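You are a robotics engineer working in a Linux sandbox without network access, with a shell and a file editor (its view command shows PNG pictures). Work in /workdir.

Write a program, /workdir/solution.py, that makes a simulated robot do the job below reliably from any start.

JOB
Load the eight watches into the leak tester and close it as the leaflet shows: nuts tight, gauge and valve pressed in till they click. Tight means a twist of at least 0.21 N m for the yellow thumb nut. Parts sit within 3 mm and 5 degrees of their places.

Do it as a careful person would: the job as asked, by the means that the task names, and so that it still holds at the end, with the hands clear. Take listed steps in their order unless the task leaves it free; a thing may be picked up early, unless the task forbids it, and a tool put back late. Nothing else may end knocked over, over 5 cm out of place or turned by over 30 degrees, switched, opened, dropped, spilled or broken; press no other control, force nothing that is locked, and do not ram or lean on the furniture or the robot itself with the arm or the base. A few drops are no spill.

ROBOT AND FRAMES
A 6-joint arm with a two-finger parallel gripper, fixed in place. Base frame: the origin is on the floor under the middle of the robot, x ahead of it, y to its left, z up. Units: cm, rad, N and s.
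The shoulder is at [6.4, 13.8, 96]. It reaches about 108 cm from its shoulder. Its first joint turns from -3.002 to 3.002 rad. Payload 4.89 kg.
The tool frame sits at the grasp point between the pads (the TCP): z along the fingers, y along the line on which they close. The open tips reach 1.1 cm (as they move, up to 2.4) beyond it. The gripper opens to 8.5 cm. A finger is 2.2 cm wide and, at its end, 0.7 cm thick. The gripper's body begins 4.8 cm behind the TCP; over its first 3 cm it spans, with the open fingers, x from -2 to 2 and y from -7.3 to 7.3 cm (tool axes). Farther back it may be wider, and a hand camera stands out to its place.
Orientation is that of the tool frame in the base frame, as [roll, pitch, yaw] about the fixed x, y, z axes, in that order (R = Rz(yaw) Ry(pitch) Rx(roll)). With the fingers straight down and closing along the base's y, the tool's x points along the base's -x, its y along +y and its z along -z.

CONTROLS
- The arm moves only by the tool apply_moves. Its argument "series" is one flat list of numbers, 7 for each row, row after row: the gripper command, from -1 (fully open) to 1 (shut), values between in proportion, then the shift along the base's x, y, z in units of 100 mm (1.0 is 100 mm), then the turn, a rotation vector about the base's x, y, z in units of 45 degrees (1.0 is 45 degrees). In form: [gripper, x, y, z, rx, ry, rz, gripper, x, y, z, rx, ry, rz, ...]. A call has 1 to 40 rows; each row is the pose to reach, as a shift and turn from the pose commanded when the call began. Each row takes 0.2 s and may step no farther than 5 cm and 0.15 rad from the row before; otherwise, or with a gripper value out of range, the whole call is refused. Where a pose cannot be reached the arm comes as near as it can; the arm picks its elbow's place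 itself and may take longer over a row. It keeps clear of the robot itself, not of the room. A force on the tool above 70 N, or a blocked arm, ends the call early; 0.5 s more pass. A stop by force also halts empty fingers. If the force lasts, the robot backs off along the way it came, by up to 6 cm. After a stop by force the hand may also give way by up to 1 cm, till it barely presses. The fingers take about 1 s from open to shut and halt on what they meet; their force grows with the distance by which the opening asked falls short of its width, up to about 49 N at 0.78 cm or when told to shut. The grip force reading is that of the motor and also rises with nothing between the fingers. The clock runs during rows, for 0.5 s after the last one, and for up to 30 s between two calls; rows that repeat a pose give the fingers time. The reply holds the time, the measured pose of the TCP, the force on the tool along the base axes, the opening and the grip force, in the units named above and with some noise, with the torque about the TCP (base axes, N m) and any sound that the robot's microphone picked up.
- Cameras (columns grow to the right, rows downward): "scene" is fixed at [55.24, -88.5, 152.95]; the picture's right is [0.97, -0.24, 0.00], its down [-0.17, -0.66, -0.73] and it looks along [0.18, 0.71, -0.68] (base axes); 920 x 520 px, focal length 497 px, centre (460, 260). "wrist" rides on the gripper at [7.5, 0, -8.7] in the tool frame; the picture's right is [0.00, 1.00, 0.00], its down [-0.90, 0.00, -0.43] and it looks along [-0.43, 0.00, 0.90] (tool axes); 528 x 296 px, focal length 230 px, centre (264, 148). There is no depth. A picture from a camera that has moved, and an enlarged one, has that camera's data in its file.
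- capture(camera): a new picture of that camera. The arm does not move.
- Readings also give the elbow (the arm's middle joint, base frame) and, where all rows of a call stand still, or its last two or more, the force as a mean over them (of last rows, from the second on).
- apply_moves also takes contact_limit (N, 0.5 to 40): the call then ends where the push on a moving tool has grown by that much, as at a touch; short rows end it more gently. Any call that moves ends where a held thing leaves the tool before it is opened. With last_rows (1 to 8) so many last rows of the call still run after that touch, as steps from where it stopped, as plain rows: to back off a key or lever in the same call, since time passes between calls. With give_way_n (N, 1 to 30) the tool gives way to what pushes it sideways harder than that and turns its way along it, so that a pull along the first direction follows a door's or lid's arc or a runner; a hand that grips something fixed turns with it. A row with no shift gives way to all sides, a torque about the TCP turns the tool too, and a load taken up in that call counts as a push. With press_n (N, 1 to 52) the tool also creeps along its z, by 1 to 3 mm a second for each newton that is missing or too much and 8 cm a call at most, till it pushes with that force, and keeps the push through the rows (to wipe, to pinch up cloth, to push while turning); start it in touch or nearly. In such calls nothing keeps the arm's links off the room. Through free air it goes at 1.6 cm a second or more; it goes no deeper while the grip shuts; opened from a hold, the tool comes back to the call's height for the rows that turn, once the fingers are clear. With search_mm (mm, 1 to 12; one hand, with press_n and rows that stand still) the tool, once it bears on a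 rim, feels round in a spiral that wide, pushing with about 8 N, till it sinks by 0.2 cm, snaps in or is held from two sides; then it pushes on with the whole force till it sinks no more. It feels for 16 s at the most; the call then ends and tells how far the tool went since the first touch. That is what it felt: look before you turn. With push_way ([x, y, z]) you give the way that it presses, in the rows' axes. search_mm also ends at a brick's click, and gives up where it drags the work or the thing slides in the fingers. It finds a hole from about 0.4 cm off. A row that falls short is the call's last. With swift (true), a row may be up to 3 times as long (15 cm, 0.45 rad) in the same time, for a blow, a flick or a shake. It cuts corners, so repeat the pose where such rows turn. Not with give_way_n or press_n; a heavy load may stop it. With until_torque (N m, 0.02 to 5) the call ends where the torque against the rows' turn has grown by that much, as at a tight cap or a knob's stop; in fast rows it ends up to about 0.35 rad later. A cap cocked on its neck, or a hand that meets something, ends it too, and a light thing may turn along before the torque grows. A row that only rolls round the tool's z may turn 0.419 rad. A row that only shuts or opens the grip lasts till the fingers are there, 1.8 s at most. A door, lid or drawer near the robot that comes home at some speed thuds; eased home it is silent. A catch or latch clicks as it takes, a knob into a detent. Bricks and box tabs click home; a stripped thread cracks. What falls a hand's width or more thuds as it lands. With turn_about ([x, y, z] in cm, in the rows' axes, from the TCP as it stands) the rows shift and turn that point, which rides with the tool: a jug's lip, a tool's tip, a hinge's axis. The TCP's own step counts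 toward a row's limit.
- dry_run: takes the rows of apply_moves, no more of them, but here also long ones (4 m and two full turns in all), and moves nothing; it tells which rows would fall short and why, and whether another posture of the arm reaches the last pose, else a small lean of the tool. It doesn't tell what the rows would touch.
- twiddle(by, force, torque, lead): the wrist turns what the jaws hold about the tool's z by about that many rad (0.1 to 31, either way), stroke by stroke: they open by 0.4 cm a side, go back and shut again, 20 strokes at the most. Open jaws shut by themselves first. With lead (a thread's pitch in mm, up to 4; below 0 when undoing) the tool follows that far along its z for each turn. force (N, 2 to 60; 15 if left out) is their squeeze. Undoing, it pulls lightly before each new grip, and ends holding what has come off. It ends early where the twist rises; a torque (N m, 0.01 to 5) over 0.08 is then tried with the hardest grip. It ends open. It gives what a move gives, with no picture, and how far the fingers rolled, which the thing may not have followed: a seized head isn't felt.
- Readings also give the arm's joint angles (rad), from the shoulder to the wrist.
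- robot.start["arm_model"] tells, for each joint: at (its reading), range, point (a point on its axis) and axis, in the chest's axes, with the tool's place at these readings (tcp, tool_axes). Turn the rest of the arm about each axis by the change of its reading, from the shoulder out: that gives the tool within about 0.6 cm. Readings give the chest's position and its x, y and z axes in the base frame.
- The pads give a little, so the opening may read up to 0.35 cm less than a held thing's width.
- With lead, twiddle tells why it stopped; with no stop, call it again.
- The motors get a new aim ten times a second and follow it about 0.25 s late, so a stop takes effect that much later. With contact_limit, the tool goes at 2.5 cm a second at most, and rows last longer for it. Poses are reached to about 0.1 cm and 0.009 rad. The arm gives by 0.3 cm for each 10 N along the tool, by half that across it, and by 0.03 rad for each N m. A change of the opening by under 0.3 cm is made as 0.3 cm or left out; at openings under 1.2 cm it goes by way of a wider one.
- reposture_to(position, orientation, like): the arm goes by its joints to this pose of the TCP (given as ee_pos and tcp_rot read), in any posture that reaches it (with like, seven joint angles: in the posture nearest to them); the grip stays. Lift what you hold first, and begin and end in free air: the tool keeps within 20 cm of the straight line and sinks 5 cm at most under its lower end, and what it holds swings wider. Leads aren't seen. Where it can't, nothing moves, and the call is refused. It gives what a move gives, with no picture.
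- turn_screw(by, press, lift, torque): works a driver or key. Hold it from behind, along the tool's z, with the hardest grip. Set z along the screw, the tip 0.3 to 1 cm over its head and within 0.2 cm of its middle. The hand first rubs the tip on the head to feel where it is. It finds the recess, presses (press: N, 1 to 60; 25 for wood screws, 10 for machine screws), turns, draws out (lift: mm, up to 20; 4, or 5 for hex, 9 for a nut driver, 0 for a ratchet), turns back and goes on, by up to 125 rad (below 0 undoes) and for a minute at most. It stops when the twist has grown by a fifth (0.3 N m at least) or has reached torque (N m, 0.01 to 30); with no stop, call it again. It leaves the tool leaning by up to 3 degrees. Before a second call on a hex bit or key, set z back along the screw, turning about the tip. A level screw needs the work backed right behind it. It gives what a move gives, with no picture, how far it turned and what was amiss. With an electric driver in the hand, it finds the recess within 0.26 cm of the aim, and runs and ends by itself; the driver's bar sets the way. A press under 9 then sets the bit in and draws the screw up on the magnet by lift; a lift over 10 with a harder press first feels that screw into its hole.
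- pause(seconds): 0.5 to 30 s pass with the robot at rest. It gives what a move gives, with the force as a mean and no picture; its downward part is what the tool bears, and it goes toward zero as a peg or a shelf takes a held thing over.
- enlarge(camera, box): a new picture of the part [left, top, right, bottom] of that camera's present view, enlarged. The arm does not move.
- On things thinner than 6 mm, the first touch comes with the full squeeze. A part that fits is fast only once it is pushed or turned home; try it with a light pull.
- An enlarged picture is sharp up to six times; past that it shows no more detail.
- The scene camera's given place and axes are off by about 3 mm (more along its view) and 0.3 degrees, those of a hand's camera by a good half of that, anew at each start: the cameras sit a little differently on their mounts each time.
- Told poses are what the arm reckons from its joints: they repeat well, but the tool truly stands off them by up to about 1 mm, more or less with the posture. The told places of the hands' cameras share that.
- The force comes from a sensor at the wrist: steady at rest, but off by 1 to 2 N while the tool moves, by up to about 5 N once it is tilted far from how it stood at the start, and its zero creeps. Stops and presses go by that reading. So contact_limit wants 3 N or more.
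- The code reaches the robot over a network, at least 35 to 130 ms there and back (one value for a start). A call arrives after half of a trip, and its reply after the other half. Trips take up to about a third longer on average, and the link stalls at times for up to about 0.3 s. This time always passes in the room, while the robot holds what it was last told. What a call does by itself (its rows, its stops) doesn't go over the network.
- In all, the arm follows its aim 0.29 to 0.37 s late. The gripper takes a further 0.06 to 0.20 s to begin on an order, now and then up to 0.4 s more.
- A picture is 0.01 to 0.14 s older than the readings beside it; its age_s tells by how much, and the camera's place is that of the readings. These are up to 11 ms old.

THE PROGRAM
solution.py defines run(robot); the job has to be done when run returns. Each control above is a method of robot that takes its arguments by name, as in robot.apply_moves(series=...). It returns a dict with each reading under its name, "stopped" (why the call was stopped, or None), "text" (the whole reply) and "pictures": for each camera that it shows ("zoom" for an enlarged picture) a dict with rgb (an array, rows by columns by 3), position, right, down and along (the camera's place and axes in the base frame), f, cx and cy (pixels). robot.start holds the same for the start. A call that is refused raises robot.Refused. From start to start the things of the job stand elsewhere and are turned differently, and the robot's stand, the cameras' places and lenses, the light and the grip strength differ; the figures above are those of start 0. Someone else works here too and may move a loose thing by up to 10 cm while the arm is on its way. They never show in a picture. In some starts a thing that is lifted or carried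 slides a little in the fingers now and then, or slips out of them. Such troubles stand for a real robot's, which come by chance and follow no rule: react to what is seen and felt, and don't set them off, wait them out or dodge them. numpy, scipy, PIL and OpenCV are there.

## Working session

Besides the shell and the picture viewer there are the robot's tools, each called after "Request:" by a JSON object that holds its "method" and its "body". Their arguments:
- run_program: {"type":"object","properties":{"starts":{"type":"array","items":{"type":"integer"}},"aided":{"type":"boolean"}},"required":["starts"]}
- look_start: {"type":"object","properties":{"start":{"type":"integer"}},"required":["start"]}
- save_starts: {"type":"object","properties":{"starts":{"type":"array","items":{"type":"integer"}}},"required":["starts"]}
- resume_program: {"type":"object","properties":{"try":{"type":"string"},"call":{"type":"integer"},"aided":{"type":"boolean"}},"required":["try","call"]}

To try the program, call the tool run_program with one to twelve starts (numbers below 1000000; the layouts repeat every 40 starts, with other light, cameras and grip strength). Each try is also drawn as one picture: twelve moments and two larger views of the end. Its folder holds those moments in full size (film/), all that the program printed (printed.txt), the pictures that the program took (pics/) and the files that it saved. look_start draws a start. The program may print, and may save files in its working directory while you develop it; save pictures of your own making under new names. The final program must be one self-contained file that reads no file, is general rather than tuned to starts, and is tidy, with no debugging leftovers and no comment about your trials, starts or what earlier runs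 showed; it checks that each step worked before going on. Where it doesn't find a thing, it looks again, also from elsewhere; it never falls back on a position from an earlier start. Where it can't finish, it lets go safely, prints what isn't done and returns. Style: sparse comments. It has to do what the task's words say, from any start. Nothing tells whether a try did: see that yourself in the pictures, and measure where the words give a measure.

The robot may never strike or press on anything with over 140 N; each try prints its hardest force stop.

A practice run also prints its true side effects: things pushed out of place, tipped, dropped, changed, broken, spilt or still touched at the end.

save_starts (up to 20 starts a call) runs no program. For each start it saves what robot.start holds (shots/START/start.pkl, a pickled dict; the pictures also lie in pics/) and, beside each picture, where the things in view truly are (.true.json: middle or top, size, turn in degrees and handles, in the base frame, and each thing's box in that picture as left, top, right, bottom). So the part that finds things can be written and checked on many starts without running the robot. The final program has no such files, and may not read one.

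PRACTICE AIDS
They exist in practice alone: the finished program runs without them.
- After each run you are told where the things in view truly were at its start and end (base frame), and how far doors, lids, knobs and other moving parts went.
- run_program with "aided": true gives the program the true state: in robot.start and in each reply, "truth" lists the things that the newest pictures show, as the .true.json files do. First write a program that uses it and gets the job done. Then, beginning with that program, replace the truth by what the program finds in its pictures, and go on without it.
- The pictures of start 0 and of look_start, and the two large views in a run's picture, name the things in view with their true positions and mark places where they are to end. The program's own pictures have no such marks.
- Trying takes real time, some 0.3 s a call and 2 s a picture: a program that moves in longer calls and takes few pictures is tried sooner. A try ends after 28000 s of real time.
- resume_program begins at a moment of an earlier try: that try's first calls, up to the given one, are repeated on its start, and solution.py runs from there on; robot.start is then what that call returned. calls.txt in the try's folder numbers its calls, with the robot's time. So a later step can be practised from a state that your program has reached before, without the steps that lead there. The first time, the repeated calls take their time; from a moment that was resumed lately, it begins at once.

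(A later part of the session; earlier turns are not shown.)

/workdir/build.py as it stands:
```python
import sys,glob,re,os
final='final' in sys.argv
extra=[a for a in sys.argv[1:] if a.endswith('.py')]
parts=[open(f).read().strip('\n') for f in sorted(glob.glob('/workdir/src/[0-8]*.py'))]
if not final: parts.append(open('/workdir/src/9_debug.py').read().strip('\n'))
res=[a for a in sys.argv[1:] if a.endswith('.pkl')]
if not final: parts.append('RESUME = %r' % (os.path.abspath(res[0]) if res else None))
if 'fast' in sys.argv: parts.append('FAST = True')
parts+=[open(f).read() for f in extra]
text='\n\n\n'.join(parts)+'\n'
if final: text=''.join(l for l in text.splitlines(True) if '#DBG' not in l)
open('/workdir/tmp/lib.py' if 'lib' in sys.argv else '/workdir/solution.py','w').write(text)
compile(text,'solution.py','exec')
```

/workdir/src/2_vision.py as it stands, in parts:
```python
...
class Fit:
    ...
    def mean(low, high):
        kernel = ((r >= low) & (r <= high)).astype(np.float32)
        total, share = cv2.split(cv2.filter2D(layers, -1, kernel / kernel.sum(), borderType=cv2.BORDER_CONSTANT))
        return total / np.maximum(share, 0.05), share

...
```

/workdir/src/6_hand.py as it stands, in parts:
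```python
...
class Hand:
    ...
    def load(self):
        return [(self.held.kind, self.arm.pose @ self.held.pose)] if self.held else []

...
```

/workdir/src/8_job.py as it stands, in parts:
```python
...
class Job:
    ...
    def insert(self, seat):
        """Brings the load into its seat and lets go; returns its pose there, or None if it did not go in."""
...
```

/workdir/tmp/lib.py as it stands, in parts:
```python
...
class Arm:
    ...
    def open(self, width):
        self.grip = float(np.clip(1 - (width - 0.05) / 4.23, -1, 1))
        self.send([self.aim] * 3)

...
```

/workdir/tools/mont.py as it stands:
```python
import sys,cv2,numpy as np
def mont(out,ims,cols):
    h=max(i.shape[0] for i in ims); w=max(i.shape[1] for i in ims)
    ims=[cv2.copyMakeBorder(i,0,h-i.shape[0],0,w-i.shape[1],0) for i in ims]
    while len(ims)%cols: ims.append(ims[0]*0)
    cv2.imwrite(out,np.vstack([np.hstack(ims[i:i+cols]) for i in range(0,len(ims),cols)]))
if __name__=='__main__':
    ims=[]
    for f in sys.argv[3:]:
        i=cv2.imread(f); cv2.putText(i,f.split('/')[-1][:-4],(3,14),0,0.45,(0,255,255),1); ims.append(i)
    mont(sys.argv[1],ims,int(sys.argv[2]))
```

```bash
cd /workdir && grep -v "^  move" runs/038_start169/log.txt | grep "DRAG\|^plan\|crown\|INSPECT\|SLIP" | cut -c1-190; python3 - <<'EOF'
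import json,glob
for s in (17,57):
    d=json.load(open(f'/workdir/shots/{s}/pics/000_scene.true.json'))
    L=d if isinstance(d,list) else d.get('things',d)
    print([t for t in L if 'gauge' in t['name']])
EOF
```

```text
plan watch[87.26 -57.91 74.00 y3.2 t0.0] s0.71 c1.00 n300 RELAY tool [86.66 -57.94 76.64 y-176.8 t145.6] cost 1.51 0.8 goal [72.00 -44.00 74.00 y33.2 t0.0]
plan watch[72.00 -44.00 74.00 y33.2 t0.0] s0.00 c0.00 n0 final tool [72.00 -44.00 76.47 y-146.8 t180.0] cost 0.47 0.8 goal [84.83 -18.49 79.98 y-0.1 t0.1]
crown 9.2 side -1
plan watch[64.67 -72.83 73.99 y58.9 t0.0] s0.65 c1.00 n100 RELAY tool [64.55 -72.76 76.62 y148.9 t171.4] cost 0.77 0.8 goal [60.00 -66.00 74.00 y58.9 t0.0]
plan watch[60.00 -66.00 74.00 y58.9 t0.0] s0.00 c0.00 n0 final tool [60.00 -66.00 76.47 y-121.1 t180.0] cost 0.50 0.8 goal [84.83 -18.49 79.98 y-0.1 t0.1]
crown 9.3 side -1
plan watch[79.71 -56.05 73.98 y75.4 t0.1] s0.62 c1.00 n100 RELAY tool [79.74 -55.92 76.54 y75.4 t171.5] cost 0.59 0.8 goal [72.00 -44.00 74.00 y75.4 t0.0]
plan watch[72.00 -44.00 74.00 y75.4 t0.0] s0.00 c0.00 n0 final tool [72.00 -44.00 76.47 y75.4 t180.0] cost 0.62 0.8 goal [80.93 -14.58 80.00 y89.9 t0.1]
crown 1.0 side 1
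DRAG watch[66.77 -21.51 75.08 y-27.5 t178.9] s0.70 c1.00 n135 [2.4492936e-16 4.0000000e+00 0.0000000e+00]
INSPECT [ 67.4 -19.8  74.8] 2 watch[68.75 -19.52 77.36 y90.1 t110.9] s0.32 c1.00 n144 TRUTH []
INSPECT [ 66.5 -16.8  74.9] 1 watch[66.55 -16.67 75.07 y-20.0 t179.3] s0.71 c1.00 n144 TRUTH []
plan watch[66.55 -16.67 75.07 y-20.0 t179.3] s0.71 c1.00 n144 RELAY tool [65.98 -16.48 76.88 y159.8 t145.6] cost 4.55 0.25 goal [62.54 -3.90 75.60 y-154.6 t90.0]
INSPECT [ 67.5 -22.4  74.8] 2 watch[69.29 -21.47 77.20 y-2.7 t93.0] s0.24 c0.95 n196 TRUTH []
INSPECT [62.5 -3.9 74.8] 1 watch[62.44 -3.87 75.64 y-170.6 t91.6] s0.69 c0.60 n196 TRUTH []
plan watch[62.44 -3.87 75.64 y-170.6 t91.6] s0.69 c0.60 n196 RELAY tool [60.33 -4.26 77.21 y-169.6 t145.6] cost 2.82 0.8 goal [62.00 -4.00 74.00 y70.4 t0.0]
plan watch[62.00 -4.00 74.00 y70.4 t0.0] s0.00 c0.00 n0 final tool [62.00 -4.00 76.47 y70.4 t180.0] cost 0.65 0.8 goal [80.93 -14.58 80.00 y89.9 t0.1]
crown 33.6 side 1
plan spacer[67.03 -11.75 74.01 y0.0 t0.0] s0.75 c1.00 n87 final tool [67.03 -11.75 76.65 y-180.0 t180.0] cost 0.49 0.8 goal [80.94 -18.47 81.20 y-29.9 t0.0]
[]
[]
```

```bash
cd /workdir && cp -r src tmp/src_v10 && python3 build.py final && python3 tools/lint.py && python3 build.py && grep -c TESTDROP solution.py
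```

```text
unused top ['run']
2277 lines; docstrings 71 comments 8 longest 120 over120 0 triple blank 0
0
```

Request:
{"method": "run_program", "body": {"starts": [178,179,200,202,204,208,209,211,212,213,216,217]}}

```text
start 178: the program ran to its end; ended at 1546 s after 552 calls; force stops 0; side effects: none; picture: runs/039_start178/film.png
truly, at the start (base frame, cm): red sealing ring middle [83.1, 30.0, 75.5], turned -29.0 degrees; clear pressure barrel middle [86.7, 7.1, 77.5], turned -95.0 degrees; blue pressure lid middle [83.2, -47.1, 75.7], turned 3.0 degrees; carousel disc middle [62.7, 27.1, 74.8], turned -90.0 degrees; orange spacer middle [60.5, -8.3, 74.6], turned 68.0 degrees; sealed grey watch middle [55.9, -33.3, 74.5], turned 148.0 degrees; sealed grey watch middle [78.9, -70.7, 74.5], turned 128.0 degrees; sealed grey watch middle [58.9, -58.0, 74.5], turned -86.0 degrees; sealed grey watch middle [57.2, -50.5, 74.5], turned -98.0 degrees; carousel disc middle [58.9, 11.1, 74.8], turned -166.0 degrees; orange spacer middle [71.1, -29.3, 74.6], turned -173.0 degrees; sealed grey watch middle [83.9, -30.3, 74.5], turned 159.0 degrees; sealed grey watch middle [76.1, -31.6, 74.5], turned 10.0 degrees; sealed grey watch middle [68.4, -44.0, 74.5], turned -71.0 degrees; sealed grey watch middle [67.5, -53.2, 74.5], turned -82.0 degrees; yellow thumb nut middle [55.6, -69.1, 74.9], turned -38.0 degrees
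truly, at the end (base frame, cm): red sealing ring middle [76.1, -13.5, 75.8], turned -59.0 degrees; clear pressure barrel middle [76.0, -13.5, 79.6], turned -112.0 degrees; blue pressure lid middle [75.2, -12.1, 84.3], turned 30.0 degrees; carousel disc middle [76.1, -13.5, 77.6], turned -90.0 degrees; sealed grey watch middle [72.1, -13.4, 80.5], turned 179.0 degrees; sealed grey watch middle [72.2, -13.5, 77.7], turned -179.0 degrees; carousel disc middle [76.0, -13.5, 80.4], turned 179.0 degrees; sealed grey watch middle [76.1, -17.4, 77.8], turned -90.0 degrees; yellow thumb nut middle [71.4, -5.5, 84.8], turned -11.0 degrees; yellow thumb nut middle [85.2, -13.5, 84.8], turned -142.0 degrees; yellow thumb nut middle [71.4, -21.5, 84.8], turned 145.0 degrees; pressure gauge middle [76.0, -13.5, 86.9], turned 9.0 degrees; red relief valve middle [66.3, -22.0, 77.9], turned 145.0 degrees; fitting holder middle [57.5, -19.5, 74.9], turned -90.0 degrees; leaflet middle [107.6, -16.5, 87.3], turned -89.0 degrees

start 179: the program ran to its end; ended at 22 s after 13 calls; force stops 0; side effects: none; picture: runs/039_start179/film.png
truly, at the start (base frame, cm): red sealing ring middle [89.1, -17.3, 75.5], turned -55.0 degrees; clear pressure barrel middle [75.0, -39.3, 77.5], turned 63.0 degrees; blue pressure lid middle [41.9, -70.5, 75.7], turned 104.0 degrees; carousel disc middle [72.6, -6.4, 74.8], turned -120.0 degrees; orange spacer middle [43.6, -27.0, 74.6], turned -73.0 degrees; sealed grey watch middle [22.2, -52.8, 74.5], turned -130.0 degrees; sealed grey watch middle [26.7, -58.7, 74.5], turned -48.0 degrees; sealed grey watch middle [19.0, -72.7, 74.5], turned 159.0 degrees; sealed grey watch middle [1.8, -67.3, 74.5], turned 118.0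 degrees; carousel disc middle [60.8, -20.0, 74.8], turned -158.0 degrees; orange spacer middle [47.0, -23.5, 74.6], turned -120.0 degrees; sealed grey watch middle [33.0, -46.7, 74.5], turned -138.0 degrees; sealed grey watch middle [15.8, -65.8, 74.5], turned -131.0 degrees; sealed grey watch middle [32.2, -55.4, 74.5], turned 111.0 degrees; sealed grey watch middle [20.2, -61.3, 74.5], turned -156.0 degrees; yellow thumb nut middle [7.7, -71.7, 74.9], turned 8.0 degrees
truly, at the end (base frame, cm): red sealing ring middle [89.1, -17.3, 75.5], turned -55.0 degrees; clear pressure barrel middle [75.0, -39.3, 77.5], turned 63.0 degrees; blue pressure lid middle [41.9, -70.5, 75.7], turned 104.0 degrees; carousel disc middle [72.6, -6.4, 74.8], turned -120.0 degrees; orange spacer middle [43.6, -27.0, 74.6], turned -73.0 degrees; sealed grey watch middle [22.2, -52.8, 74.5], turned -130.0 degrees; sealed grey watch middle [26.7, -58.7, 74.5], turned -48.0 degrees; sealed grey watch middle [19.0, -72.7, 74.5], turned 159.0 degrees; sealed grey watch middle [1.8, -67.3, 74.5], turned 118.0 degrees; carousel disc middle [60.8, -20.0, 74.8], turned -158.0 degrees; orange spacer middle [47.0, -23.5, 74.6], turned -120.0 degrees; sealed grey watch middle [33.0, -46.7, 74.5], turned -138.0 degrees; sealed grey watch middle [15.8, -65.8, 74.5], turned -131.0 degrees; sealed grey watch middle [32.2, -55.4, 74.5], turned 111.0 degrees; sealed grey watch middle [20.2, -61.3, 74.5], turned -156.0 degrees; yellow thumb nut middle [7.7, -71.7, 74.9], turned 8.0 degrees
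Stopped: the tester was not found. Not done: ring, lower disc, lower watches, lower spacer, upper disc, upper watches, upper spacer, barrel, lid, nuts, valve, gauge.

start 200: the program ran to its end; ended at 1607 s after 593 calls; force stops 0; side effects: none; picture: runs/039_start200/film.png
truly, at the start (base frame, cm): red sealing ring middle [96.0, 37.1, 75.5], turned -9.0 degrees; clear pressure barrel middle [94.7, 15.5, 77.5], turned 153.0 degrees; blue pressure lid middle [91.9, -37.6, 75.7], turned 172.0 degrees; carousel disc middle [73.4, 44.2, 74.8], turned -125.0 degrees; orange spacer middle [73.2, 15.7, 74.6], turned 2.0 degrees; sealed grey watch middle [84.3, -19.6, 74.5], turned 155.0 degrees; sealed grey watch middle [67.6, -18.9, 74.5], turned -157.0 degrees; sealed grey watch middle [66.9, -36.7, 74.5], turned -93.0 degrees; sealed grey watch middle [75.1, -26.3, 74.5], turned -25.0 degrees; carousel disc middle [72.8, 25.7, 74.8], turned 83.0 degrees; orange spacer middle [65.4, 14.0, 74.6], turned 60.0 degrees; sealed grey watch middle [75.5, -17.9, 74.5], turned -101.0 degrees; sealed grey watch middle [68.4, -46.1, 74.5], turned 172.0 degrees; sealed grey watch middle [68.1, -52.6, 74.5], turned 162.0 degrees; sealed grey watch middle [76.5, -40.8, 74.5], turned -72.0 degrees; yellow thumb nut middle [86.5, -58.1, 74.9], turned 74.0 degrees
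truly, at the end (base frame, cm): red sealing ring middle [86.0, -3.6, 75.8], turned 36.0 degrees; clear pressure barrel middle [86.0, -3.5, 79.6], turned 135.0 degrees; blue pressure lid middle [85.2, -4.9, 84.3], turned 150.0 degrees; carousel disc middle [86.0, -3.5, 80.4], turned -179.0 degrees; sealed grey watch middle [86.0, 0.5, 77.7], turned 90.0 degrees; sealed grey watch middle [82.2, -3.4, 77.7], turned 179.0 degrees; carousel disc middle [86.0, -3.4, 77.6], turned 89.0 degrees; sealed grey watch middle [85.9, 0.5, 80.5], turned 91.0 degrees; sealed grey watch middle [82.2, -3.6, 80.5], turned -179.0 degrees; yellow thumb nut middle [81.4, -11.5, 84.8], turned -123.0 degrees; yellow thumb nut middle [95.2, -3.5, 84.8], turned -75.0 degrees; yellow thumb nut middle [81.4, 4.5, 84.8], turned -155.0 degrees; pressure gauge middle [86.0, -3.5, 86.9], turned 167.0 degrees; red relief valve middle [76.2, -12.0, 77.9], turned 152.0 degrees; fitting holder middle [68.7, -8.9, 74.9], turned -91.0 degrees; leaflet middle [118.3, -1.4, 87.3], turned -90.0 degrees
A nut slipped out of the fingers.

start 202: the program ran to its end; ended at 1425 s after 483 calls; force stops 0; side effects: none; picture: runs/039_start202/film.png
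truly, at the start (base frame, cm): red sealing ring middle [76.9, 48.9, 75.5], turned -4.0 degrees; clear pressure barrel middle [81.0, 28.2, 77.5], turned 169.0 degrees; blue pressure lid middle [80.1, -23.0, 75.7], turned -104.0 degrees; carousel disc middle [58.9, 52.2, 74.8], turned 164.0 degrees; orange spacer middle [57.5, 11.2, 74.6], turned -33.0 degrees; sealed grey watch middle [58.1, -10.6, 74.5], turned -132.0 degrees; sealed grey watch middle [55.0, -17.1, 74.5], turned -22.0 degrees; sealed grey watch middle [53.7, -27.9, 74.5], turned -12.0 degrees; sealed grey watch middle [80.6, -39.8, 74.5], turned 136.0 degrees; carousel disc middle [58.6, 28.8, 74.8], turned -140.0 degrees; orange spacer middle [50.1, 9.4, 74.6], turned 110.0 degrees; sealed grey watch middle [61.0, -16.4, 74.5], turned 89.0 degrees; sealed grey watch middle [54.1, -43.5, 74.5], turned -166.0 degrees; sealed grey watch middle [62.5, -23.5, 74.5], turned -89.0 degrees; sealed grey watch middle [61.6, -35.2, 74.5], turned -111.0 degrees; yellow thumb nut middle [49.4, -17.5, 74.9], turned 3.0 degrees
truly, at the end (base frame, cm): red sealing ring middle [71.1, 6.5, 75.8], turned -44.0 degrees; clear pressure barrel middle [71.0, 6.5, 79.6], turned 161.0 degrees; blue pressure lid middle [72.5, 6.4, 84.3], turned -90.0 degrees; carousel disc middle [71.0, 6.5, 77.6], turned 90.0 degrees; sealed grey watch middle [71.1, 10.5, 80.5], turned 88.0 degrees; sealed grey watch middle [67.1, 6.6, 80.5], turned 178.0 degrees; carousel disc middle [71.0, 6.5, 80.4], turned 178.0 degrees; sealed grey watch middle [71.1, 10.4, 77.7], turned 90.0 degrees; sealed grey watch middle [67.0, 6.5, 77.7], turned 180.0 degrees; yellow thumb nut middle [66.4, 14.5, 84.8], turned 61.0 degrees; yellow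 thumb nut middle [66.4, -1.5, 84.8], turned 48.0 degrees; yellow thumb nut middle [80.2, 6.5, 84.8], turned -23.0 degrees; pressure gauge middle [71.0, 6.4, 86.9], turned 135.0 degrees; red relief valve middle [61.2, -2.0, 77.9], turned 174.0 degrees; fitting holder middle [52.5, 0.5, 74.9], turned -90.0 degrees; leaflet middle [102.5, 12.8, 87.3], turned -87.0 degrees

start 204: the program ran to its end; ended at 1531 s after 514 calls; force stops 0; side effects: none; picture: runs/039_start204/film.png
truly, at the start (base frame, cm): red sealing ring middle [84.6, 39.5, 75.5], turned 24.0 degrees; clear pressure barrel middle [78.6, 19.5, 77.5], turned -1.0 degrees; blue pressure lid middle [82.8, -26.3, 75.7], turned -106.0 degrees; carousel disc middle [63.5, 40.4, 74.8], turned -92.0 degrees; orange spacer middle [61.8, 4.6, 74.6], turned -45.0 degrees; sealed grey watch middle [58.4, -39.4, 74.5], turned 113.0 degrees; sealed grey watch middle [70.8, -45.9, 74.5], turned 83.0 degrees; sealed grey watch middle [58.0, -29.9, 74.5], turned -96.0 degrees; sealed grey watch middle [67.5, -55.9, 74.5], turned 75.0 degrees; carousel disc middle [60.4, 17.9, 74.8], turned -132.0 degrees; orange spacer middle [55.2, 3.2, 74.6], turned -28.0 degrees; sealed grey watch middle [66.3, -19.0, 74.5], turned -104.0 degrees; sealed grey watch middle [87.1, -45.3, 74.5], turned -144.0 degrees; sealed grey watch middle [67.1, -30.2, 74.5], turned -86.0 degrees; sealed grey watch middle [67.4, -36.1, 74.5], turned -117.0 degrees; yellow thumb nut middle [57.4, -49.0, 74.9], turned -167.0 degrees
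truly, at the end (base frame, cm): red sealing ring middle [76.0, -3.5, 75.8], turned -22.0 degrees; clear pressure barrel middle [75.9, -3.5, 79.6], turned -17.0 degrees; blue pressure lid middle [77.5, -3.5, 84.3], turned -90.0 degrees; carousel disc middle [76.0, -3.5, 77.6], turned -90.0 degrees; carousel disc middle [76.0, -3.6, 80.4], turned -180.0 degrees; yellow thumb nut middle [71.4, -11.5, 84.8], turned -140.0 degrees; yellow thumb nut middle [85.2, -3.5, 84.8], turned -30.0 degrees; yellow thumb nut middle [71.4, 4.5, 84.8], turned 155.0 degrees; pressure gauge middle [76.0, -3.5, 86.9], turned -4.0 degrees; red relief valve middle [66.2, -12.0, 77.9], turned -120.0 degrees; fitting holder middle [57.5, -9.5, 74.9], turned -90.0 degrees; leaflet middle [108.1, 0.0, 87.3], turned -87.0 degrees

start 208: the program ran to its end; ended at 1548 s after 560 calls; force stops 0; side effects: none; picture: runs/039_start208/film.png
truly, at the start (base frame, cm): red sealing ring middle [89.5, 31.3, 75.5], turned -6.0 degrees; clear pressure barrel middle [89.4, 7.1, 77.5], turned 55.0 degrees; blue pressure lid middle [86.6, -40.9, 75.7], turned 69.0 degrees; carousel disc middle [68.5, 32.5, 74.8], turned -100.0 degrees; orange spacer middle [62.8, -9.9, 74.6], turned 170.0 degrees; sealed grey watch middle [62.0, -35.0, 74.5], turned -67.0 degrees; sealed grey watch middle [65.8, -43.3, 74.5], turned -27.0 degrees; sealed grey watch middle [59.6, -43.6, 74.5], turned -171.0 degrees; sealed grey watch middle [61.1, -51.6, 74.5], turned -87.0 degrees; carousel disc middle [66.3, 11.3, 74.8], turned -58.0 degrees; orange spacer middle [63.7, -5.2, 74.6], turned 66.0 degrees; sealed grey watch middle [69.2, -34.3, 74.5], turned -93.0 degrees; sealed grey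 watch middle [66.8, -55.3, 74.5], turned -11.0 degrees; sealed grey watch middle [86.9, -60.1, 74.5], turned 37.0 degrees; sealed grey watch middle [69.3, -49.3, 74.5], turned -97.0 degrees; yellow thumb nut middle [61.2, -57.6, 74.9], turned 6.0 degrees
truly, at the end (base frame, cm): red sealing ring middle [81.0, -13.5, 75.8], turned -36.0 degrees; clear pressure barrel middle [81.0, -13.5, 79.6], turned 39.0 degrees; blue pressure lid middle [80.2, -12.3, 84.3], turned 30.0 degrees; carousel disc middle [81.0, -13.6, 77.6], turned -90.0 degrees; sealed grey watch middle [81.0, -17.5, 80.5], turned -91.0 degrees; carousel disc middle [81.0, -13.6, 80.4], turned -90.0 degrees; sealed grey watch middle [81.0, -17.4, 77.8], turned -90.0 degrees; sealed grey watch middle [77.2, -13.5, 77.7], turned -180.0 degrees; yellow thumb nut middle [76.4, -5.5, 84.8], turned -6.0 degrees; yellow thumb nut middle [76.4, -21.5, 84.8], turned 39.0 degrees; yellow thumb nut middle [90.2, -13.5, 84.8], turned -57.0 degrees; pressure gauge middle [81.0, -13.6, 86.9], turned -179.0 degrees; red relief valve middle [71.2, -22.0, 77.9], turned -129.0 degrees; fitting holder middle [62.5, -19.5, 74.9], turned -90.0 degrees; leaflet middle [113.8, -15.7, 87.3], turned -91.0 degrees

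start 209: the program ran to its end; ended at 1595 s after 595 calls; force stops 0; side effects: none; picture: runs/039_start209/film.png
truly, at the start (base frame, cm): red sealing ring middle [86.9, 23.3, 75.5], turned 17.0 degrees; clear pressure barrel middle [85.5, 4.2, 77.5], turned 87.0 degrees; blue pressure lid middle [86.0, -40.1, 75.7], turned 166.0 degrees; carousel disc middle [66.7, 22.4, 74.8], turned -36.0 degrees; orange spacer middle [67.1, -11.8, 74.6], turned -64.0 degrees; sealed grey watch middle [65.5, -33.8, 74.5], turned -107.0 degrees; sealed grey watch middle [62.5, -40.8, 74.5], turned -132.0 degrees; sealed grey watch middle [79.7, -56.1, 74.5], turned -105.0 degrees; sealed grey watch middle [87.3, -57.9, 74.5], turned -177.0 degrees; carousel disc middle [68.3, 2.0, 74.8], turned -91.0 degrees; orange spacer middle [60.6, -14.0, 74.6], turned 36.0 degrees; sealed grey watch middle [67.4, -20.7, 74.5], turned 1.0 degrees; sealed grey watch middle [69.7, -44.0, 74.5], turned -73.0 degrees; sealed grey watch middle [64.6, -72.8, 74.5], turned -121.0 degrees; sealed grey watch middle [69.6, -59.8, 74.5], turned -73.0 degrees; yellow thumb nut middle [61.5, -58.5, 74.9], turned 91.0 degrees
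truly, at the end (base frame, cm): red sealing ring middle [81.0, -18.4, 75.8], turned -13.0 degrees; clear pressure barrel middle [81.0, -18.5, 79.6], turned 59.0 degrees; blue pressure lid middle [80.3, -19.8, 84.3], turned 150.0 degrees; carousel disc middle [81.0, -18.6, 80.4], turned 1.0 degrees; carousel disc middle [81.1, -18.5, 77.6], turned -90.0 degrees; yellow thumb nut middle [76.4, -10.5, 84.8], turned 94.0 degrees; yellow thumb nut middle [76.4, -26.5, 84.8], turned -71.0 degrees; yellow thumb nut middle [90.2, -18.5, 84.8], turned 127.0 degrees; pressure gauge middle [81.0, -18.5, 86.9], turned -45.0 degrees; red relief valve middle [71.2, -27.0, 77.9], turned 144.0 degrees; fitting holder middle [62.5, -24.5, 74.9], turned -90.0 degrees; leaflet middle [115.6, -17.0, 87.3], turned -90.0 degrees
A disc slipped out of the fingers.

start 211: the program ran to its end; ended at 2141 s after 799 calls; force stops 0; side effects: none; picture: runs/039_start211/film.png
truly, at the start (base frame, cm): red sealing ring middle [77.1, 21.9, 75.5], turned 1.0 degrees; clear pressure barrel middle [87.3, -2.1, 77.5], turned 14.0 degrees; blue pressure lid middle [85.5, -50.2, 75.7], turned 163.0 degrees; carousel disc middle [59.7, 25.7, 74.8], turned 2.0 degrees; orange spacer middle [59.6, -19.0, 74.6], turned 104.0 degrees; sealed grey watch middle [54.5, -40.1, 74.5], turned -62.0 degrees; sealed grey watch middle [59.1, -47.4, 74.5], turned -99.0 degrees; sealed grey watch middle [58.1, -56.4, 74.5], turned 26.0 degrees; sealed grey watch middle [56.9, -78.7, 74.5], turned 70.0 degrees; carousel disc middle [65.3, -1.6, 74.8], turned -112.0 degrees; orange spacer middle [54.4, -17.9, 74.6], turned -34.0 degrees; sealed grey watch middle [63.8, -38.9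, 74.5], turned 35.0 degrees; sealed grey watch middle [67.6, -46.2, 74.5], turned -135.0 degrees; sealed grey watch middle [69.3, -52.3, 74.5], turned -80.0 degrees; sealed grey watch middle [75.6, -65.9, 74.5], turned -127.0 degrees; yellow thumb nut middle [66.6, -60.9, 74.9], turned 172.0 degrees
truly, at the end (base frame, cm): red sealing ring middle [76.0, -23.4, 75.8], turned -43.0 degrees; clear pressure barrel middle [75.9, -23.4, 79.6], turned 4.0 degrees; blue pressure lid middle [75.2, -24.8, 84.3], turned 150.0 degrees; carousel disc middle [76.0, -23.6, 80.4], turned 0.0 degrees; carousel disc middle [76.0, -23.5, 77.6], turned -90.0 degrees; yellow thumb nut middle [85.2, -23.5, 84.8], turned 170.0 degrees; yellow thumb nut middle [71.4, -31.5, 84.8], turned -88.0 degrees; yellow thumb nut middle [71.4, -15.5, 84.8], turned 85.0 degrees; pressure gauge middle [76.0, -23.5, 86.9], turned 71.0 degrees; red relief valve middle [66.2, -32.0, 77.9], turned -130.0 degrees; fitting holder middle [57.5, -29.5, 74.9], turned -90.0 degrees; leaflet middle [109.0, -22.9, 87.3], turned -89.0 degrees
A watch slipped out of the fingers.
A watch slipped out of the fingers.
A watch slipped out of the fingers.

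start 212: the program ran to its end; ended at 1564 s after 562 calls; force stops 0; side effects: none; picture: runs/039_start212/film.png
truly, at the start (base frame, cm): red sealing ring middle [88.7, 38.4, 75.5], turned -1.0 degrees; clear pressure barrel middle [91.2, 18.6, 77.5], turned -73.0 degrees; blue pressure lid middle [88.5, -33.8, 75.7], turned 19.0 degrees; carousel disc middle [65.1, 48.7, 74.8], turned 77.0 degrees; orange spacer middle [65.5, 30.8, 74.6], turned -30.0 degrees; sealed grey watch middle [61.9, -20.3, 74.5], turned -98.0 degrees; sealed grey watch middle [60.7, -27.8, 74.5], turned -109.0 degrees; sealed grey watch middle [61.5, -35.9, 74.5], turned -102.0 degrees; sealed grey watch middle [64.4, -46.3, 74.5], turned 130.0 degrees; carousel disc middle [72.0, 19.8, 74.8], turned -180.0 degrees; orange spacer middle [61.3, 2.2, 74.6], turned -53.0 degrees; sealed grey watch middle [69.2, -18.5, 74.5], turned -94.0 degrees; sealed grey watch middle [70.1, -25.5, 74.5], turned -81.0 degrees; sealed grey watch middle [68.3, -34.1, 74.5], turned -84.0 degrees; sealed grey watch middle [72.0, -41.3, 74.5], turned -120.0 degrees; yellow thumb nut middle [67.0, -60.3, 74.9], turned 172.0 degrees
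truly, at the end (base frame, cm): red sealing ring middle [81.0, -3.4, 75.8], turned -37.0 degrees; clear pressure barrel middle [81.0, -3.5, 79.6], turned -111.0 degrees; blue pressure lid middle [80.2, -2.2, 84.3], turned 30.0 degrees; carousel disc middle [81.1, -3.5, 80.4], turned 91.0 degrees; sealed grey watch middle [77.1, -3.5, 77.8], turned 180.0 degrees; carousel disc middle [81.1, -3.5, 77.6], turned 180.0 degrees; sealed grey watch middle [81.0, 0.4, 77.7], turned 90.0 degrees; yellow thumb nut middle [76.4, 4.5, 84.8], turned -140.0 degrees; yellow thumb nut middle [90.2, -3.5, 84.8], turned 154.0 degrees; yellow thumb nut middle [76.4, -11.5, 84.8], turned 123.0 degrees; pressure gauge middle [81.0, -3.5, 86.9], turned -77.0 degrees; red relief valve middle [71.2, -12.0, 77.9], turned -126.0 degrees; fitting holder middle [62.5, -9.5, 74.9], turned -90.0 degrees; leaflet middle [112.8, 0.3, 87.3], turned -92.0 degrees

start 213: the program ran to its end; ended at 1511 s after 535 calls; force stops 0; side effects: none; picture: runs/039_start213/film.png
truly, at the start (base frame, cm): red sealing ring middle [78.5, 27.0, 75.5], turned 1.0 degrees; clear pressure barrel middle [78.5, 3.7, 77.5], turned 0.0 degrees; blue pressure lid middle [87.4, -47.8, 75.7], turned -178.0 degrees; carousel disc middle [60.7, 24.8, 74.8], turned -100.0 degrees; orange spacer middle [57.1, -7.9, 74.6], turned 125.0 degrees; sealed grey watch middle [57.7, -37.4, 74.5], turned -15.0 degrees; sealed grey watch middle [78.4, -68.2, 74.5], turned -21.0 degrees; sealed grey watch middle [56.5, -43.4, 74.5], turned -178.0 degrees; sealed grey watch middle [61.9, -63.2, 74.5], turned -16.0 degrees; carousel disc middle [60.5, 5.9, 74.8], turned -55.0 degrees; orange spacer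 middle [57.9, -14.8, 74.6], turned 119.0 degrees; sealed grey watch middle [71.9, -44.9, 74.5], turned 73.0 degrees; sealed grey watch middle [64.0, -42.7, 74.5], turned -82.0 degrees; sealed grey watch middle [68.5, -31.9, 74.5], turned 78.0 degrees; sealed grey watch middle [68.8, -56.3, 74.5], turned -120.0 degrees; yellow thumb nut middle [56.1, -61.3, 74.9], turned 96.0 degrees
truly, at the end (base frame, cm): red sealing ring middle [76.0, -18.5, 75.8], turned -28.0 degrees; clear pressure barrel middle [76.0, -18.5, 79.6], turned -13.0 degrees; blue pressure lid middle [75.3, -19.9, 84.3], turned 150.0 degrees; carousel disc middle [76.1, -18.6, 77.6], turned -90.0 degrees; carousel disc middle [76.0, -18.5, 80.4], turned -89.0 degrees; yellow thumb nut middle [71.4, -26.5, 84.8], turned 130.0 degrees; yellow thumb nut middle [71.4, -10.5, 84.8], turned -83.0 degrees; yellow thumb nut middle [85.2, -18.5, 84.8], turned -142.0 degrees; pressure gauge middle [76.0, -18.6, 86.9], turned 159.0 degrees; red relief valve middle [66.2, -27.0, 77.9], turned -75.0 degrees; fitting holder middle [57.5, -24.5, 74.9], turned -90.0 degrees; leaflet middle [102.4, -7.1, 87.3], turned -80.0 degrees

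start 216: the program ran to its end; ended at 1509 s after 540 calls; force stops 0; side effects: none; picture: runs/039_start216/film.png
truly, at the start (base frame, cm): red sealing ring middle [87.7, 37.1, 75.5], turned -1.0 degrees; clear pressure barrel middle [83.6, 17.4, 77.5], turned -113.0 degrees; blue pressure lid middle [82.9, -30.7, 75.7], turned -56.0 degrees; carousel disc middle [63.6, 39.3, 74.8], turned -73.0 degrees; orange spacer middle [62.7, -10.1, 74.6], turned -1.0 degrees; sealed grey watch middle [55.7, -18.9, 74.5], turned -82.0 degrees; sealed grey watch middle [54.9, -26.8, 74.5], turned 154.0 degrees; sealed grey watch middle [55.4, -38.3, 74.5], turned 57.0 degrees; sealed grey watch middle [71.4, -54.0, 74.5], turned 26.0 degrees; carousel disc middle [61.5, 18.3, 74.8], turned -100.0 degrees; orange spacer middle [55.3, 2.1, 74.6], turned 171.0 degrees; sealed grey watch middle [62.2, -20.1, 74.5], turned -93.0 degrees; sealed grey watch middle [54.1, -47.3, 74.5], turned -80.0 degrees; sealed grey watch middle [65.7, -33.9, 74.5], turned -68.0 degrees; sealed grey watch middle [65.9, -43.8, 74.5], turned -102.0 degrees; yellow thumb nut middle [77.6, -47.7, 74.9], turned -167.0 degrees
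truly, at the end (base frame, cm): red sealing ring middle [76.1, -3.4, 75.8], turned -31.0 degrees; clear pressure barrel middle [76.0, -3.5, 79.6], turned -139.0 degrees; blue pressure lid middle [77.6, -3.5, 84.3], turned -90.0 degrees; carousel disc middle [76.1, -3.5, 77.6], turned -90.0 degrees; carousel disc middle [76.0, -3.6, 80.4], turned -90.0 degrees; sealed grey watch middle [72.1, -3.5, 77.7], turned 180.0 degrees; yellow thumb nut middle [85.2, -3.5, 84.8], turned -134.0 degrees; yellow thumb nut middle [71.4, 4.5, 84.8], turned -123.0 degrees; yellow thumb nut middle [71.4, -11.5, 84.8], turned -9.0 degrees; pressure gauge middle [76.0, -3.6, 86.9], turned 138.0 degrees; red relief valve middle [66.2, -12.0, 77.9], turned 165.0 degrees; fitting holder middle [57.5, -9.5, 74.9], turned -90.0 degrees; leaflet middle [110.6, -3.6, 87.3], turned -90.0 degrees

start 217: the program ran to its end; ended at 1501 s after 568 calls; force stops 0; side effects: none; picture: runs/039_start217/film.png
truly, at the start (base frame, cm): red sealing ring middle [80.8, 28.9, 75.5], turned 7.0 degrees; clear pressure barrel middle [89.9, 8.4, 77.5], turned -104.0 degrees; blue pressure lid middle [86.5, -39.4, 75.7], turned 5.0 degrees; carousel disc middle [62.8, 29.5, 74.8], turned -83.0 degrees; orange spacer middle [57.5, -9.7, 74.6], turned 115.0 degrees; sealed grey watch middle [54.2, -28.8, 74.5], turned 14.0 degrees; sealed grey watch middle [60.5, -36.9, 74.5], turned -81.0 degrees; sealed grey watch middle [54.8, -39.5, 74.5], turned -84.0 degrees; sealed grey watch middle [62.0, -56.9, 74.5], turned -24.0 degrees; carousel disc middle [63.4, 8.8, 74.8], turned -87.0 degrees; orange spacer middle [62.8, -11.2, 74.6], turned 26.0 degrees; sealed grey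 watch middle [71.5, -29.8, 74.5], turned -33.0 degrees; sealed grey watch middle [82.7, -65.4, 74.5], turned -161.0 degrees; sealed grey watch middle [63.2, -43.1, 74.5], turned -97.0 degrees; sealed grey watch middle [70.6, -53.4, 74.5], turned -121.0 degrees; yellow thumb nut middle [70.3, -67.9, 74.9], turned 81.0 degrees
truly, at the end (base frame, cm): red sealing ring middle [76.0, -13.5, 75.8], turned -25.0 degrees; clear pressure barrel middle [76.0, -13.5, 79.6], turned -117.0 degrees; blue pressure lid middle [75.3, -12.2, 84.3], turned 30.0 degrees; carousel disc middle [76.1, -13.5, 77.6], turned -90.0 degrees; carousel disc middle [76.1, -13.5, 80.4], turned -91.0 degrees; sealed grey watch middle [72.2, -13.5, 77.7], turned 180.0 degrees; yellow thumb nut middle [71.4, -21.5, 84.8], turned 57.0 degrees; yellow thumb nut middle [85.2, -13.5, 84.8], turned -102.0 degrees; yellow thumb nut middle [71.4, -5.5, 84.8], turned 108.0 degrees; pressure gauge middle [76.0, -13.5, 86.9], turned 12.0 degrees; red relief valve middle [66.2, -22.0, 77.9], turned 163.0 degrees; fitting holder middle [57.5, -19.5, 74.9], turned -90.0 degrees; leaflet middle [110.9, -14.1, 87.3], turned -90.0 degrees
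A nut slipped out of the fingers.
```

```bash
cd /workdir; cut -c1-220 runs/039_start179/log.txt | head -30; ls runs/039_start179/pics; python3 - <<'EOF'
import sys,glob,cv2
sys.path.insert(0,'tools')
from mont import mont
ims=[cv2.resize(cv2.imread(f),(528,296)) for f in sorted(glob.glob('runs/039_start179/pics/*.png'))]
mont('tmp/a.png',ims,3)
EOF
```

```text
  move 14 {} [ 41.3  -35.84 115.1 ] [41.29, -35.83, 115.05] [0.2, -0.6, 0.3] 8.52 None 
base None
  move 7 {} [ 62.85 -26.66 115.1 ] [62.85, -26.65, 115.1] [0.0, -0.5, -0.1] 8.52 None 
base None
  move 12 {} [ 31.73 -57.27 115.1 ] [31.69, -57.33, 115.12] [-0.1, -0.5, -0.4] 8.52 None 
base None
  move 9 {} [ 34.3 -28.7 115.1] [34.24, -28.67, 115.08] [0.0, -0.8, 0.0] 8.52 None 
base None
  move 13 {} [ 74.25  -6.45 115.1 ] [74.23, -6.48, 115.05] [0.2, -0.2, 0.5] 8.52 None 
base None
  move 24 {} [ 11.31 -68.33 115.1 ] [11.25, -68.37, 115.07] [0.1, -0.7, 0.3] 8.52 None 
base None
Traceback (most recent call last):
  File "solution.py", line 2317, in run
    job.begin()
    ~~~~~~~~~^^
  File "solution.py", line 1918, in begin
    self.scout.find_tester()
    ~~~~~~~~~~~~~~~~~~~~~~^^
  File "solution.py", line 1753, in find_tester
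    raise Trouble("the tester was not found")
<run_path>.Trouble: the tester was not found

  move 3 {} [ 11.31 -68.33 115.1 ] [11.29, -68.35, 115.08] [0.0, -0.5, 0.2] 8.52 None 
000_scene.json
000_scene.png
000_wrist.json
000_wrist.png
002_wrist.json
002_wrist.png
005_wrist.json
005_wrist.png
007_wrist.json
007_wrist.png
010_wrist.json
010_wrist.png
012_wrist.json
012_wrist.png
015_wrist.json
015_wrist.png
```

View /workdir/tmp/a.png

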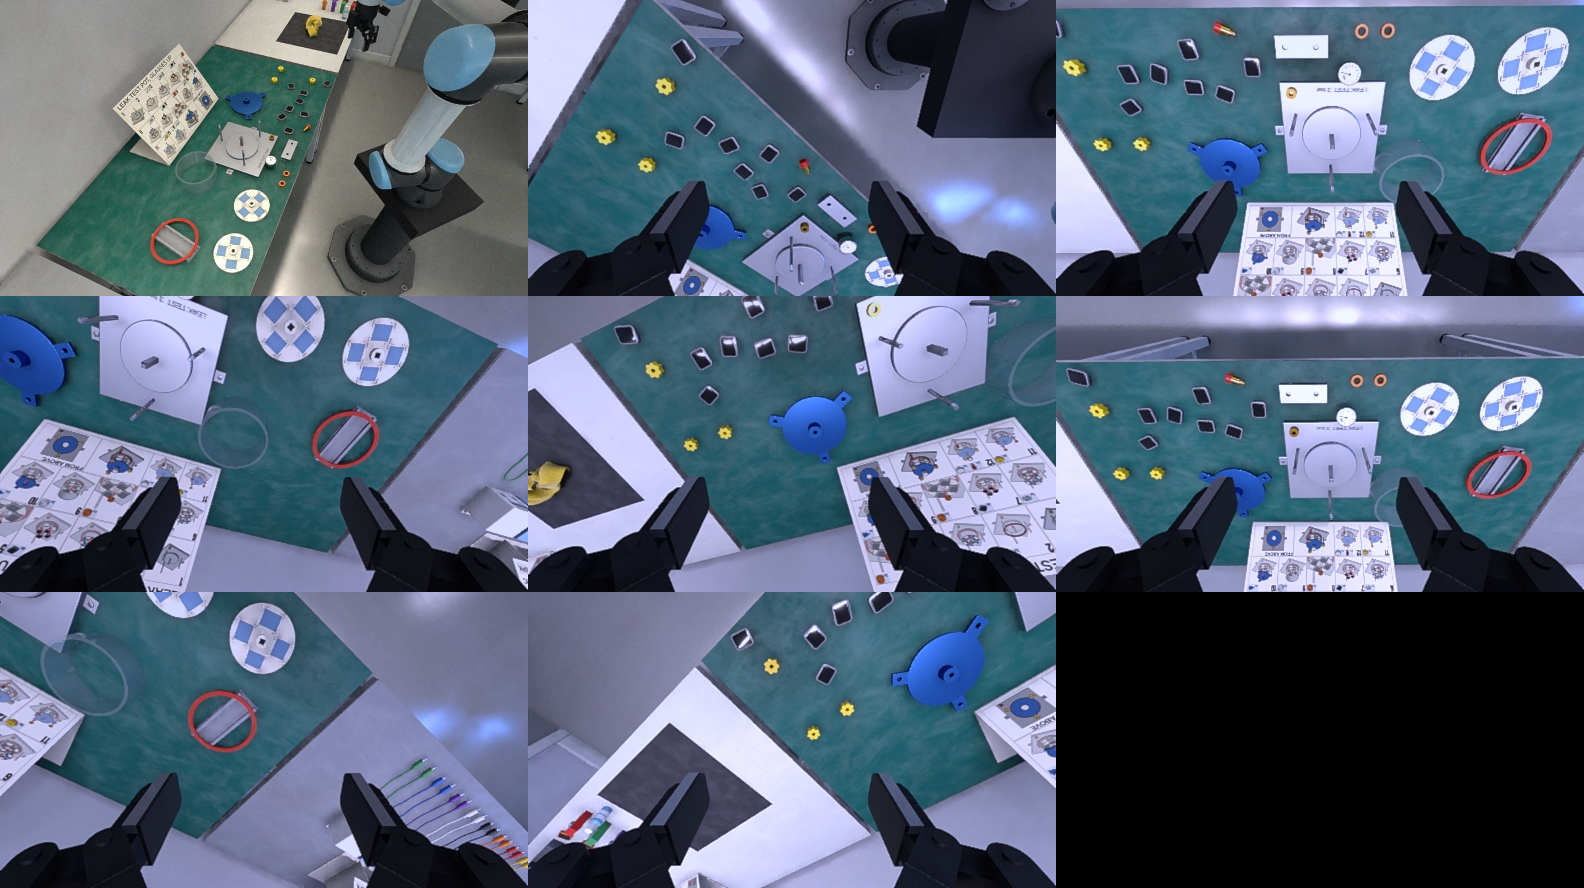

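```bash
cd /workdir && python3 - <<'EOF'
import cv2,numpy as np
im=cv2.imread('runs/039_start179/pics/002_wrist.png')[...,::-1].astype(np.float32)
hsv=cv2.cvtColor(cv2.GaussianBlur(im,(0,0),0.8),cv2.COLOR_RGB2HSV)
for n,(y,x) in dict(mat=(110,130),mat2=(120,380),mat3=(190,420),plate=(160,240),disc=(45,385)).items():
    print(n, im[y-4:y+4,x-4:x+4].mean((0,1)).round(), hsv[y-4:y+4,x-4:x+4].mean((0,1)).round(2))
EOF
ls shots | wc -l; ls shots | tr '\n' ' '; ls runs | wc -l; ls runs/*/c0*.pkl | awk -F/ '{print $2}' | sort -u | wc -l
```

```text
mat [ 59. 116. 134.] [195.1    0.56 134.44]
mat2 [ 60. 116. 135.] [195.76   0.56 135.36]
mat3 [ 40. 103. 118.] [192.08   0.66 118.53]
plate [177. 181. 234.] [236.48   0.24 234.13]
disc [231. 238. 255.] [2.2153e+02 9.0000e-02 2.5468e+02]
40
0 1 10 11 12 13 14 15 16 17 18 19 2 3 4 40 41 42 43 44 45 46 47 48 49 5 50 51 52 53 54 55 56 57 58 59 6 7 8 9 139
115
```

Request:
{"method": "save_starts", "body": {"starts": [240,241,242,243,244,245,246,247,248,249,250,251,252,253,254,255,256,257,258,259]}}

```text
shots/240: start.pkl, pics/000_scene.true.json, pics/000_wrist.true.json
shots/241: start.pkl, pics/000_scene.true.json, pics/000_wrist.true.json
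shots/242: start.pkl, pics/000_scene.true.json, pics/000_wrist.true.json
shots/243: start.pkl, pics/000_scene.true.json, pics/000_wrist.true.json
shots/244: start.pkl, pics/000_scene.true.json, pics/000_wrist.true.json
shots/245: start.pkl, pics/000_scene.true.json, pics/000_wrist.true.json
shots/246: start.pkl, pics/000_scene.true.json, pics/000_wrist.true.json
shots/247: start.pkl, pics/000_scene.true.json, pics/000_wrist.true.json
shots/248: start.pkl, pics/000_scene.true.json, pics/000_wrist.true.json
shots/249: start.pkl, pics/000_scene.true.json, pics/000_wrist.true.json
shots/250: start.pkl, pics/000_scene.true.json, pics/000_wrist.true.json
shots/251: start.pkl, pics/000_scene.true.json, pics/000_wrist.true.json
shots/252: start.pkl, pics/000_scene.true.json, pics/000_wrist.true.json
shots/253: start.pkl, pics/000_scene.true.json, pics/000_wrist.true.json
shots/254: start.pkl, pics/000_scene.true.json, pics/000_wrist.true.json
shots/255: start.pkl, pics/000_scene.true.json, pics/000_wrist.true.json
shots/256: start.pkl, pics/000_scene.true.json, pics/000_wrist.true.json
shots/257: start.pkl, pics/000_scene.true.json, pics/000_wrist.true.json
shots/258: start.pkl, pics/000_scene.true.json, pics/000_wrist.true.json
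shots/259: start.pkl, pics/000_scene.true.json, pics/000_wrist.true.json
```

Request:
{"method": "save_starts", "body": {"starts": [280,281,282,283,284,285,286,287,288,289,290,291,292,293,294,295,296,297,298,299]}}

```text
shots/280: start.pkl, pics/000_scene.true.json, pics/000_wrist.true.json
shots/281: start.pkl, pics/000_scene.true.json, pics/000_wrist.true.json
shots/282: start.pkl, pics/000_scene.true.json, pics/000_wrist.true.json
shots/283: start.pkl, pics/000_scene.true.json, pics/000_wrist.true.json
shots/284: start.pkl, pics/000_scene.true.json, pics/000_wrist.true.json
shots/285: start.pkl, pics/000_scene.true.json, pics/000_wrist.true.json
shots/286: start.pkl, pics/000_scene.true.json, pics/000_wrist.true.json
shots/287: start.pkl, pics/000_scene.true.json, pics/000_wrist.true.json
shots/288: start.pkl, pics/000_scene.true.json, pics/000_wrist.true.json
shots/289: start.pkl, pics/000_scene.true.json, pics/000_wrist.true.json
shots/290: start.pkl, pics/000_scene.true.json, pics/000_wrist.true.json
shots/291: start.pkl, pics/000_scene.true.json, pics/000_wrist.true.json
shots/292: start.pkl, pics/000_scene.true.json, pics/000_wrist.true.json
shots/293: start.pkl, pics/000_scene.true.json, pics/000_wrist.true.json
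shots/294: start.pkl, pics/000_scene.true.json, pics/000_wrist.true.json
shots/295: start.pkl, pics/000_scene.true.json, pics/000_wrist.true.json
shots/296: start.pkl, pics/000_scene.true.json, pics/000_wrist.true.json
shots/297: start.pkl, pics/000_scene.true.json, pics/000_wrist.true.json
shots/298: start.pkl, pics/000_scene.true.json, pics/000_wrist.true.json
shots/299: start.pkl, pics/000_scene.true.json, pics/000_wrist.true.json
```

Request:
{"method": "save_starts", "body": {"starts": [320,321,322,323,324,325,326,327,328,329,330,331,332,333,334,335,336,337,338,339]}}

```text
shots/320: start.pkl, pics/000_scene.true.json, pics/000_wrist.true.json
shots/321: start.pkl, pics/000_scene.true.json, pics/000_wrist.true.json
shots/322: start.pkl, pics/000_scene.true.json, pics/000_wrist.true.json
shots/323: start.pkl, pics/000_scene.true.json, pics/000_wrist.true.json
shots/324: start.pkl, pics/000_scene.true.json, pics/000_wrist.true.json
shots/325: start.pkl, pics/000_scene.true.json, pics/000_wrist.true.json
shots/326: start.pkl, pics/000_scene.true.json, pics/000_wrist.true.json
shots/327: start.pkl, pics/000_scene.true.json, pics/000_wrist.true.json
shots/328: start.pkl, pics/000_scene.true.json, pics/000_wrist.true.json
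shots/329: start.pkl, pics/000_scene.true.json, pics/000_wrist.true.json
shots/330: start.pkl, pics/000_scene.true.json, pics/000_wrist.true.json
shots/331: start.pkl, pics/000_scene.true.json, pics/000_wrist.true.json
shots/332: start.pkl, pics/000_scene.true.json, pics/000_wrist.true.json
shots/333: start.pkl, pics/000_scene.true.json, pics/000_wrist.true.json
shots/334: start.pkl, pics/000_scene.true.json, pics/000_wrist.true.json
shots/335: start.pkl, pics/000_scene.true.json, pics/000_wrist.true.json
shots/336: start.pkl, pics/000_scene.true.json, pics/000_wrist.true.json
shots/337: start.pkl, pics/000_scene.true.json, pics/000_wrist.true.json
shots/338: start.pkl, pics/000_scene.true.json, pics/000_wrist.true.json
shots/339: start.pkl, pics/000_scene.true.json, pics/000_wrist.true.json
```

Request:
{"method": "save_starts", "body": {"starts": [360,361,362,363,364,365,366,367,368,369,370,371,372,373,374,375,376,377,378,179]}}

```text
shots/360: start.pkl, pics/000_scene.true.json, pics/000_wrist.true.json
shots/361: start.pkl, pics/000_scene.true.json, pics/000_wrist.true.json
shots/362: start.pkl, pics/000_scene.true.json, pics/000_wrist.true.json
shots/363: start.pkl, pics/000_scene.true.json, pics/000_wrist.true.json
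shots/364: start.pkl, pics/000_scene.true.json, pics/000_wrist.true.json
shots/365: start.pkl, pics/000_scene.true.json, pics/000_wrist.true.json
shots/366: start.pkl, pics/000_scene.true.json, pics/000_wrist.true.json
shots/367: start.pkl, pics/000_scene.true.json, pics/000_wrist.true.json
shots/368: start.pkl, pics/000_scene.true.json, pics/000_wrist.true.json
shots/369: start.pkl, pics/000_scene.true.json, pics/000_wrist.true.json
shots/370: start.pkl, pics/000_scene.true.json, pics/000_wrist.true.json
shots/371: start.pkl, pics/000_scene.true.json, pics/000_wrist.true.json
shots/372: start.pkl, pics/000_scene.true.json, pics/000_wrist.true.json
shots/373: start.pkl, pics/000_scene.true.json, pics/000_wrist.true.json
shots/374: start.pkl, pics/000_scene.true.json, pics/000_wrist.true.json
shots/375: start.pkl, pics/000_scene.true.json, pics/000_wrist.true.json
shots/376: start.pkl, pics/000_scene.true.json, pics/000_wrist.true.json
shots/377: start.pkl, pics/000_scene.true.json, pics/000_wrist.true.json
shots/378: start.pkl, pics/000_scene.true.json, pics/000_wrist.true.json
shots/179: start.pkl, pics/000_scene.true.json, pics/000_wrist.true.json
```

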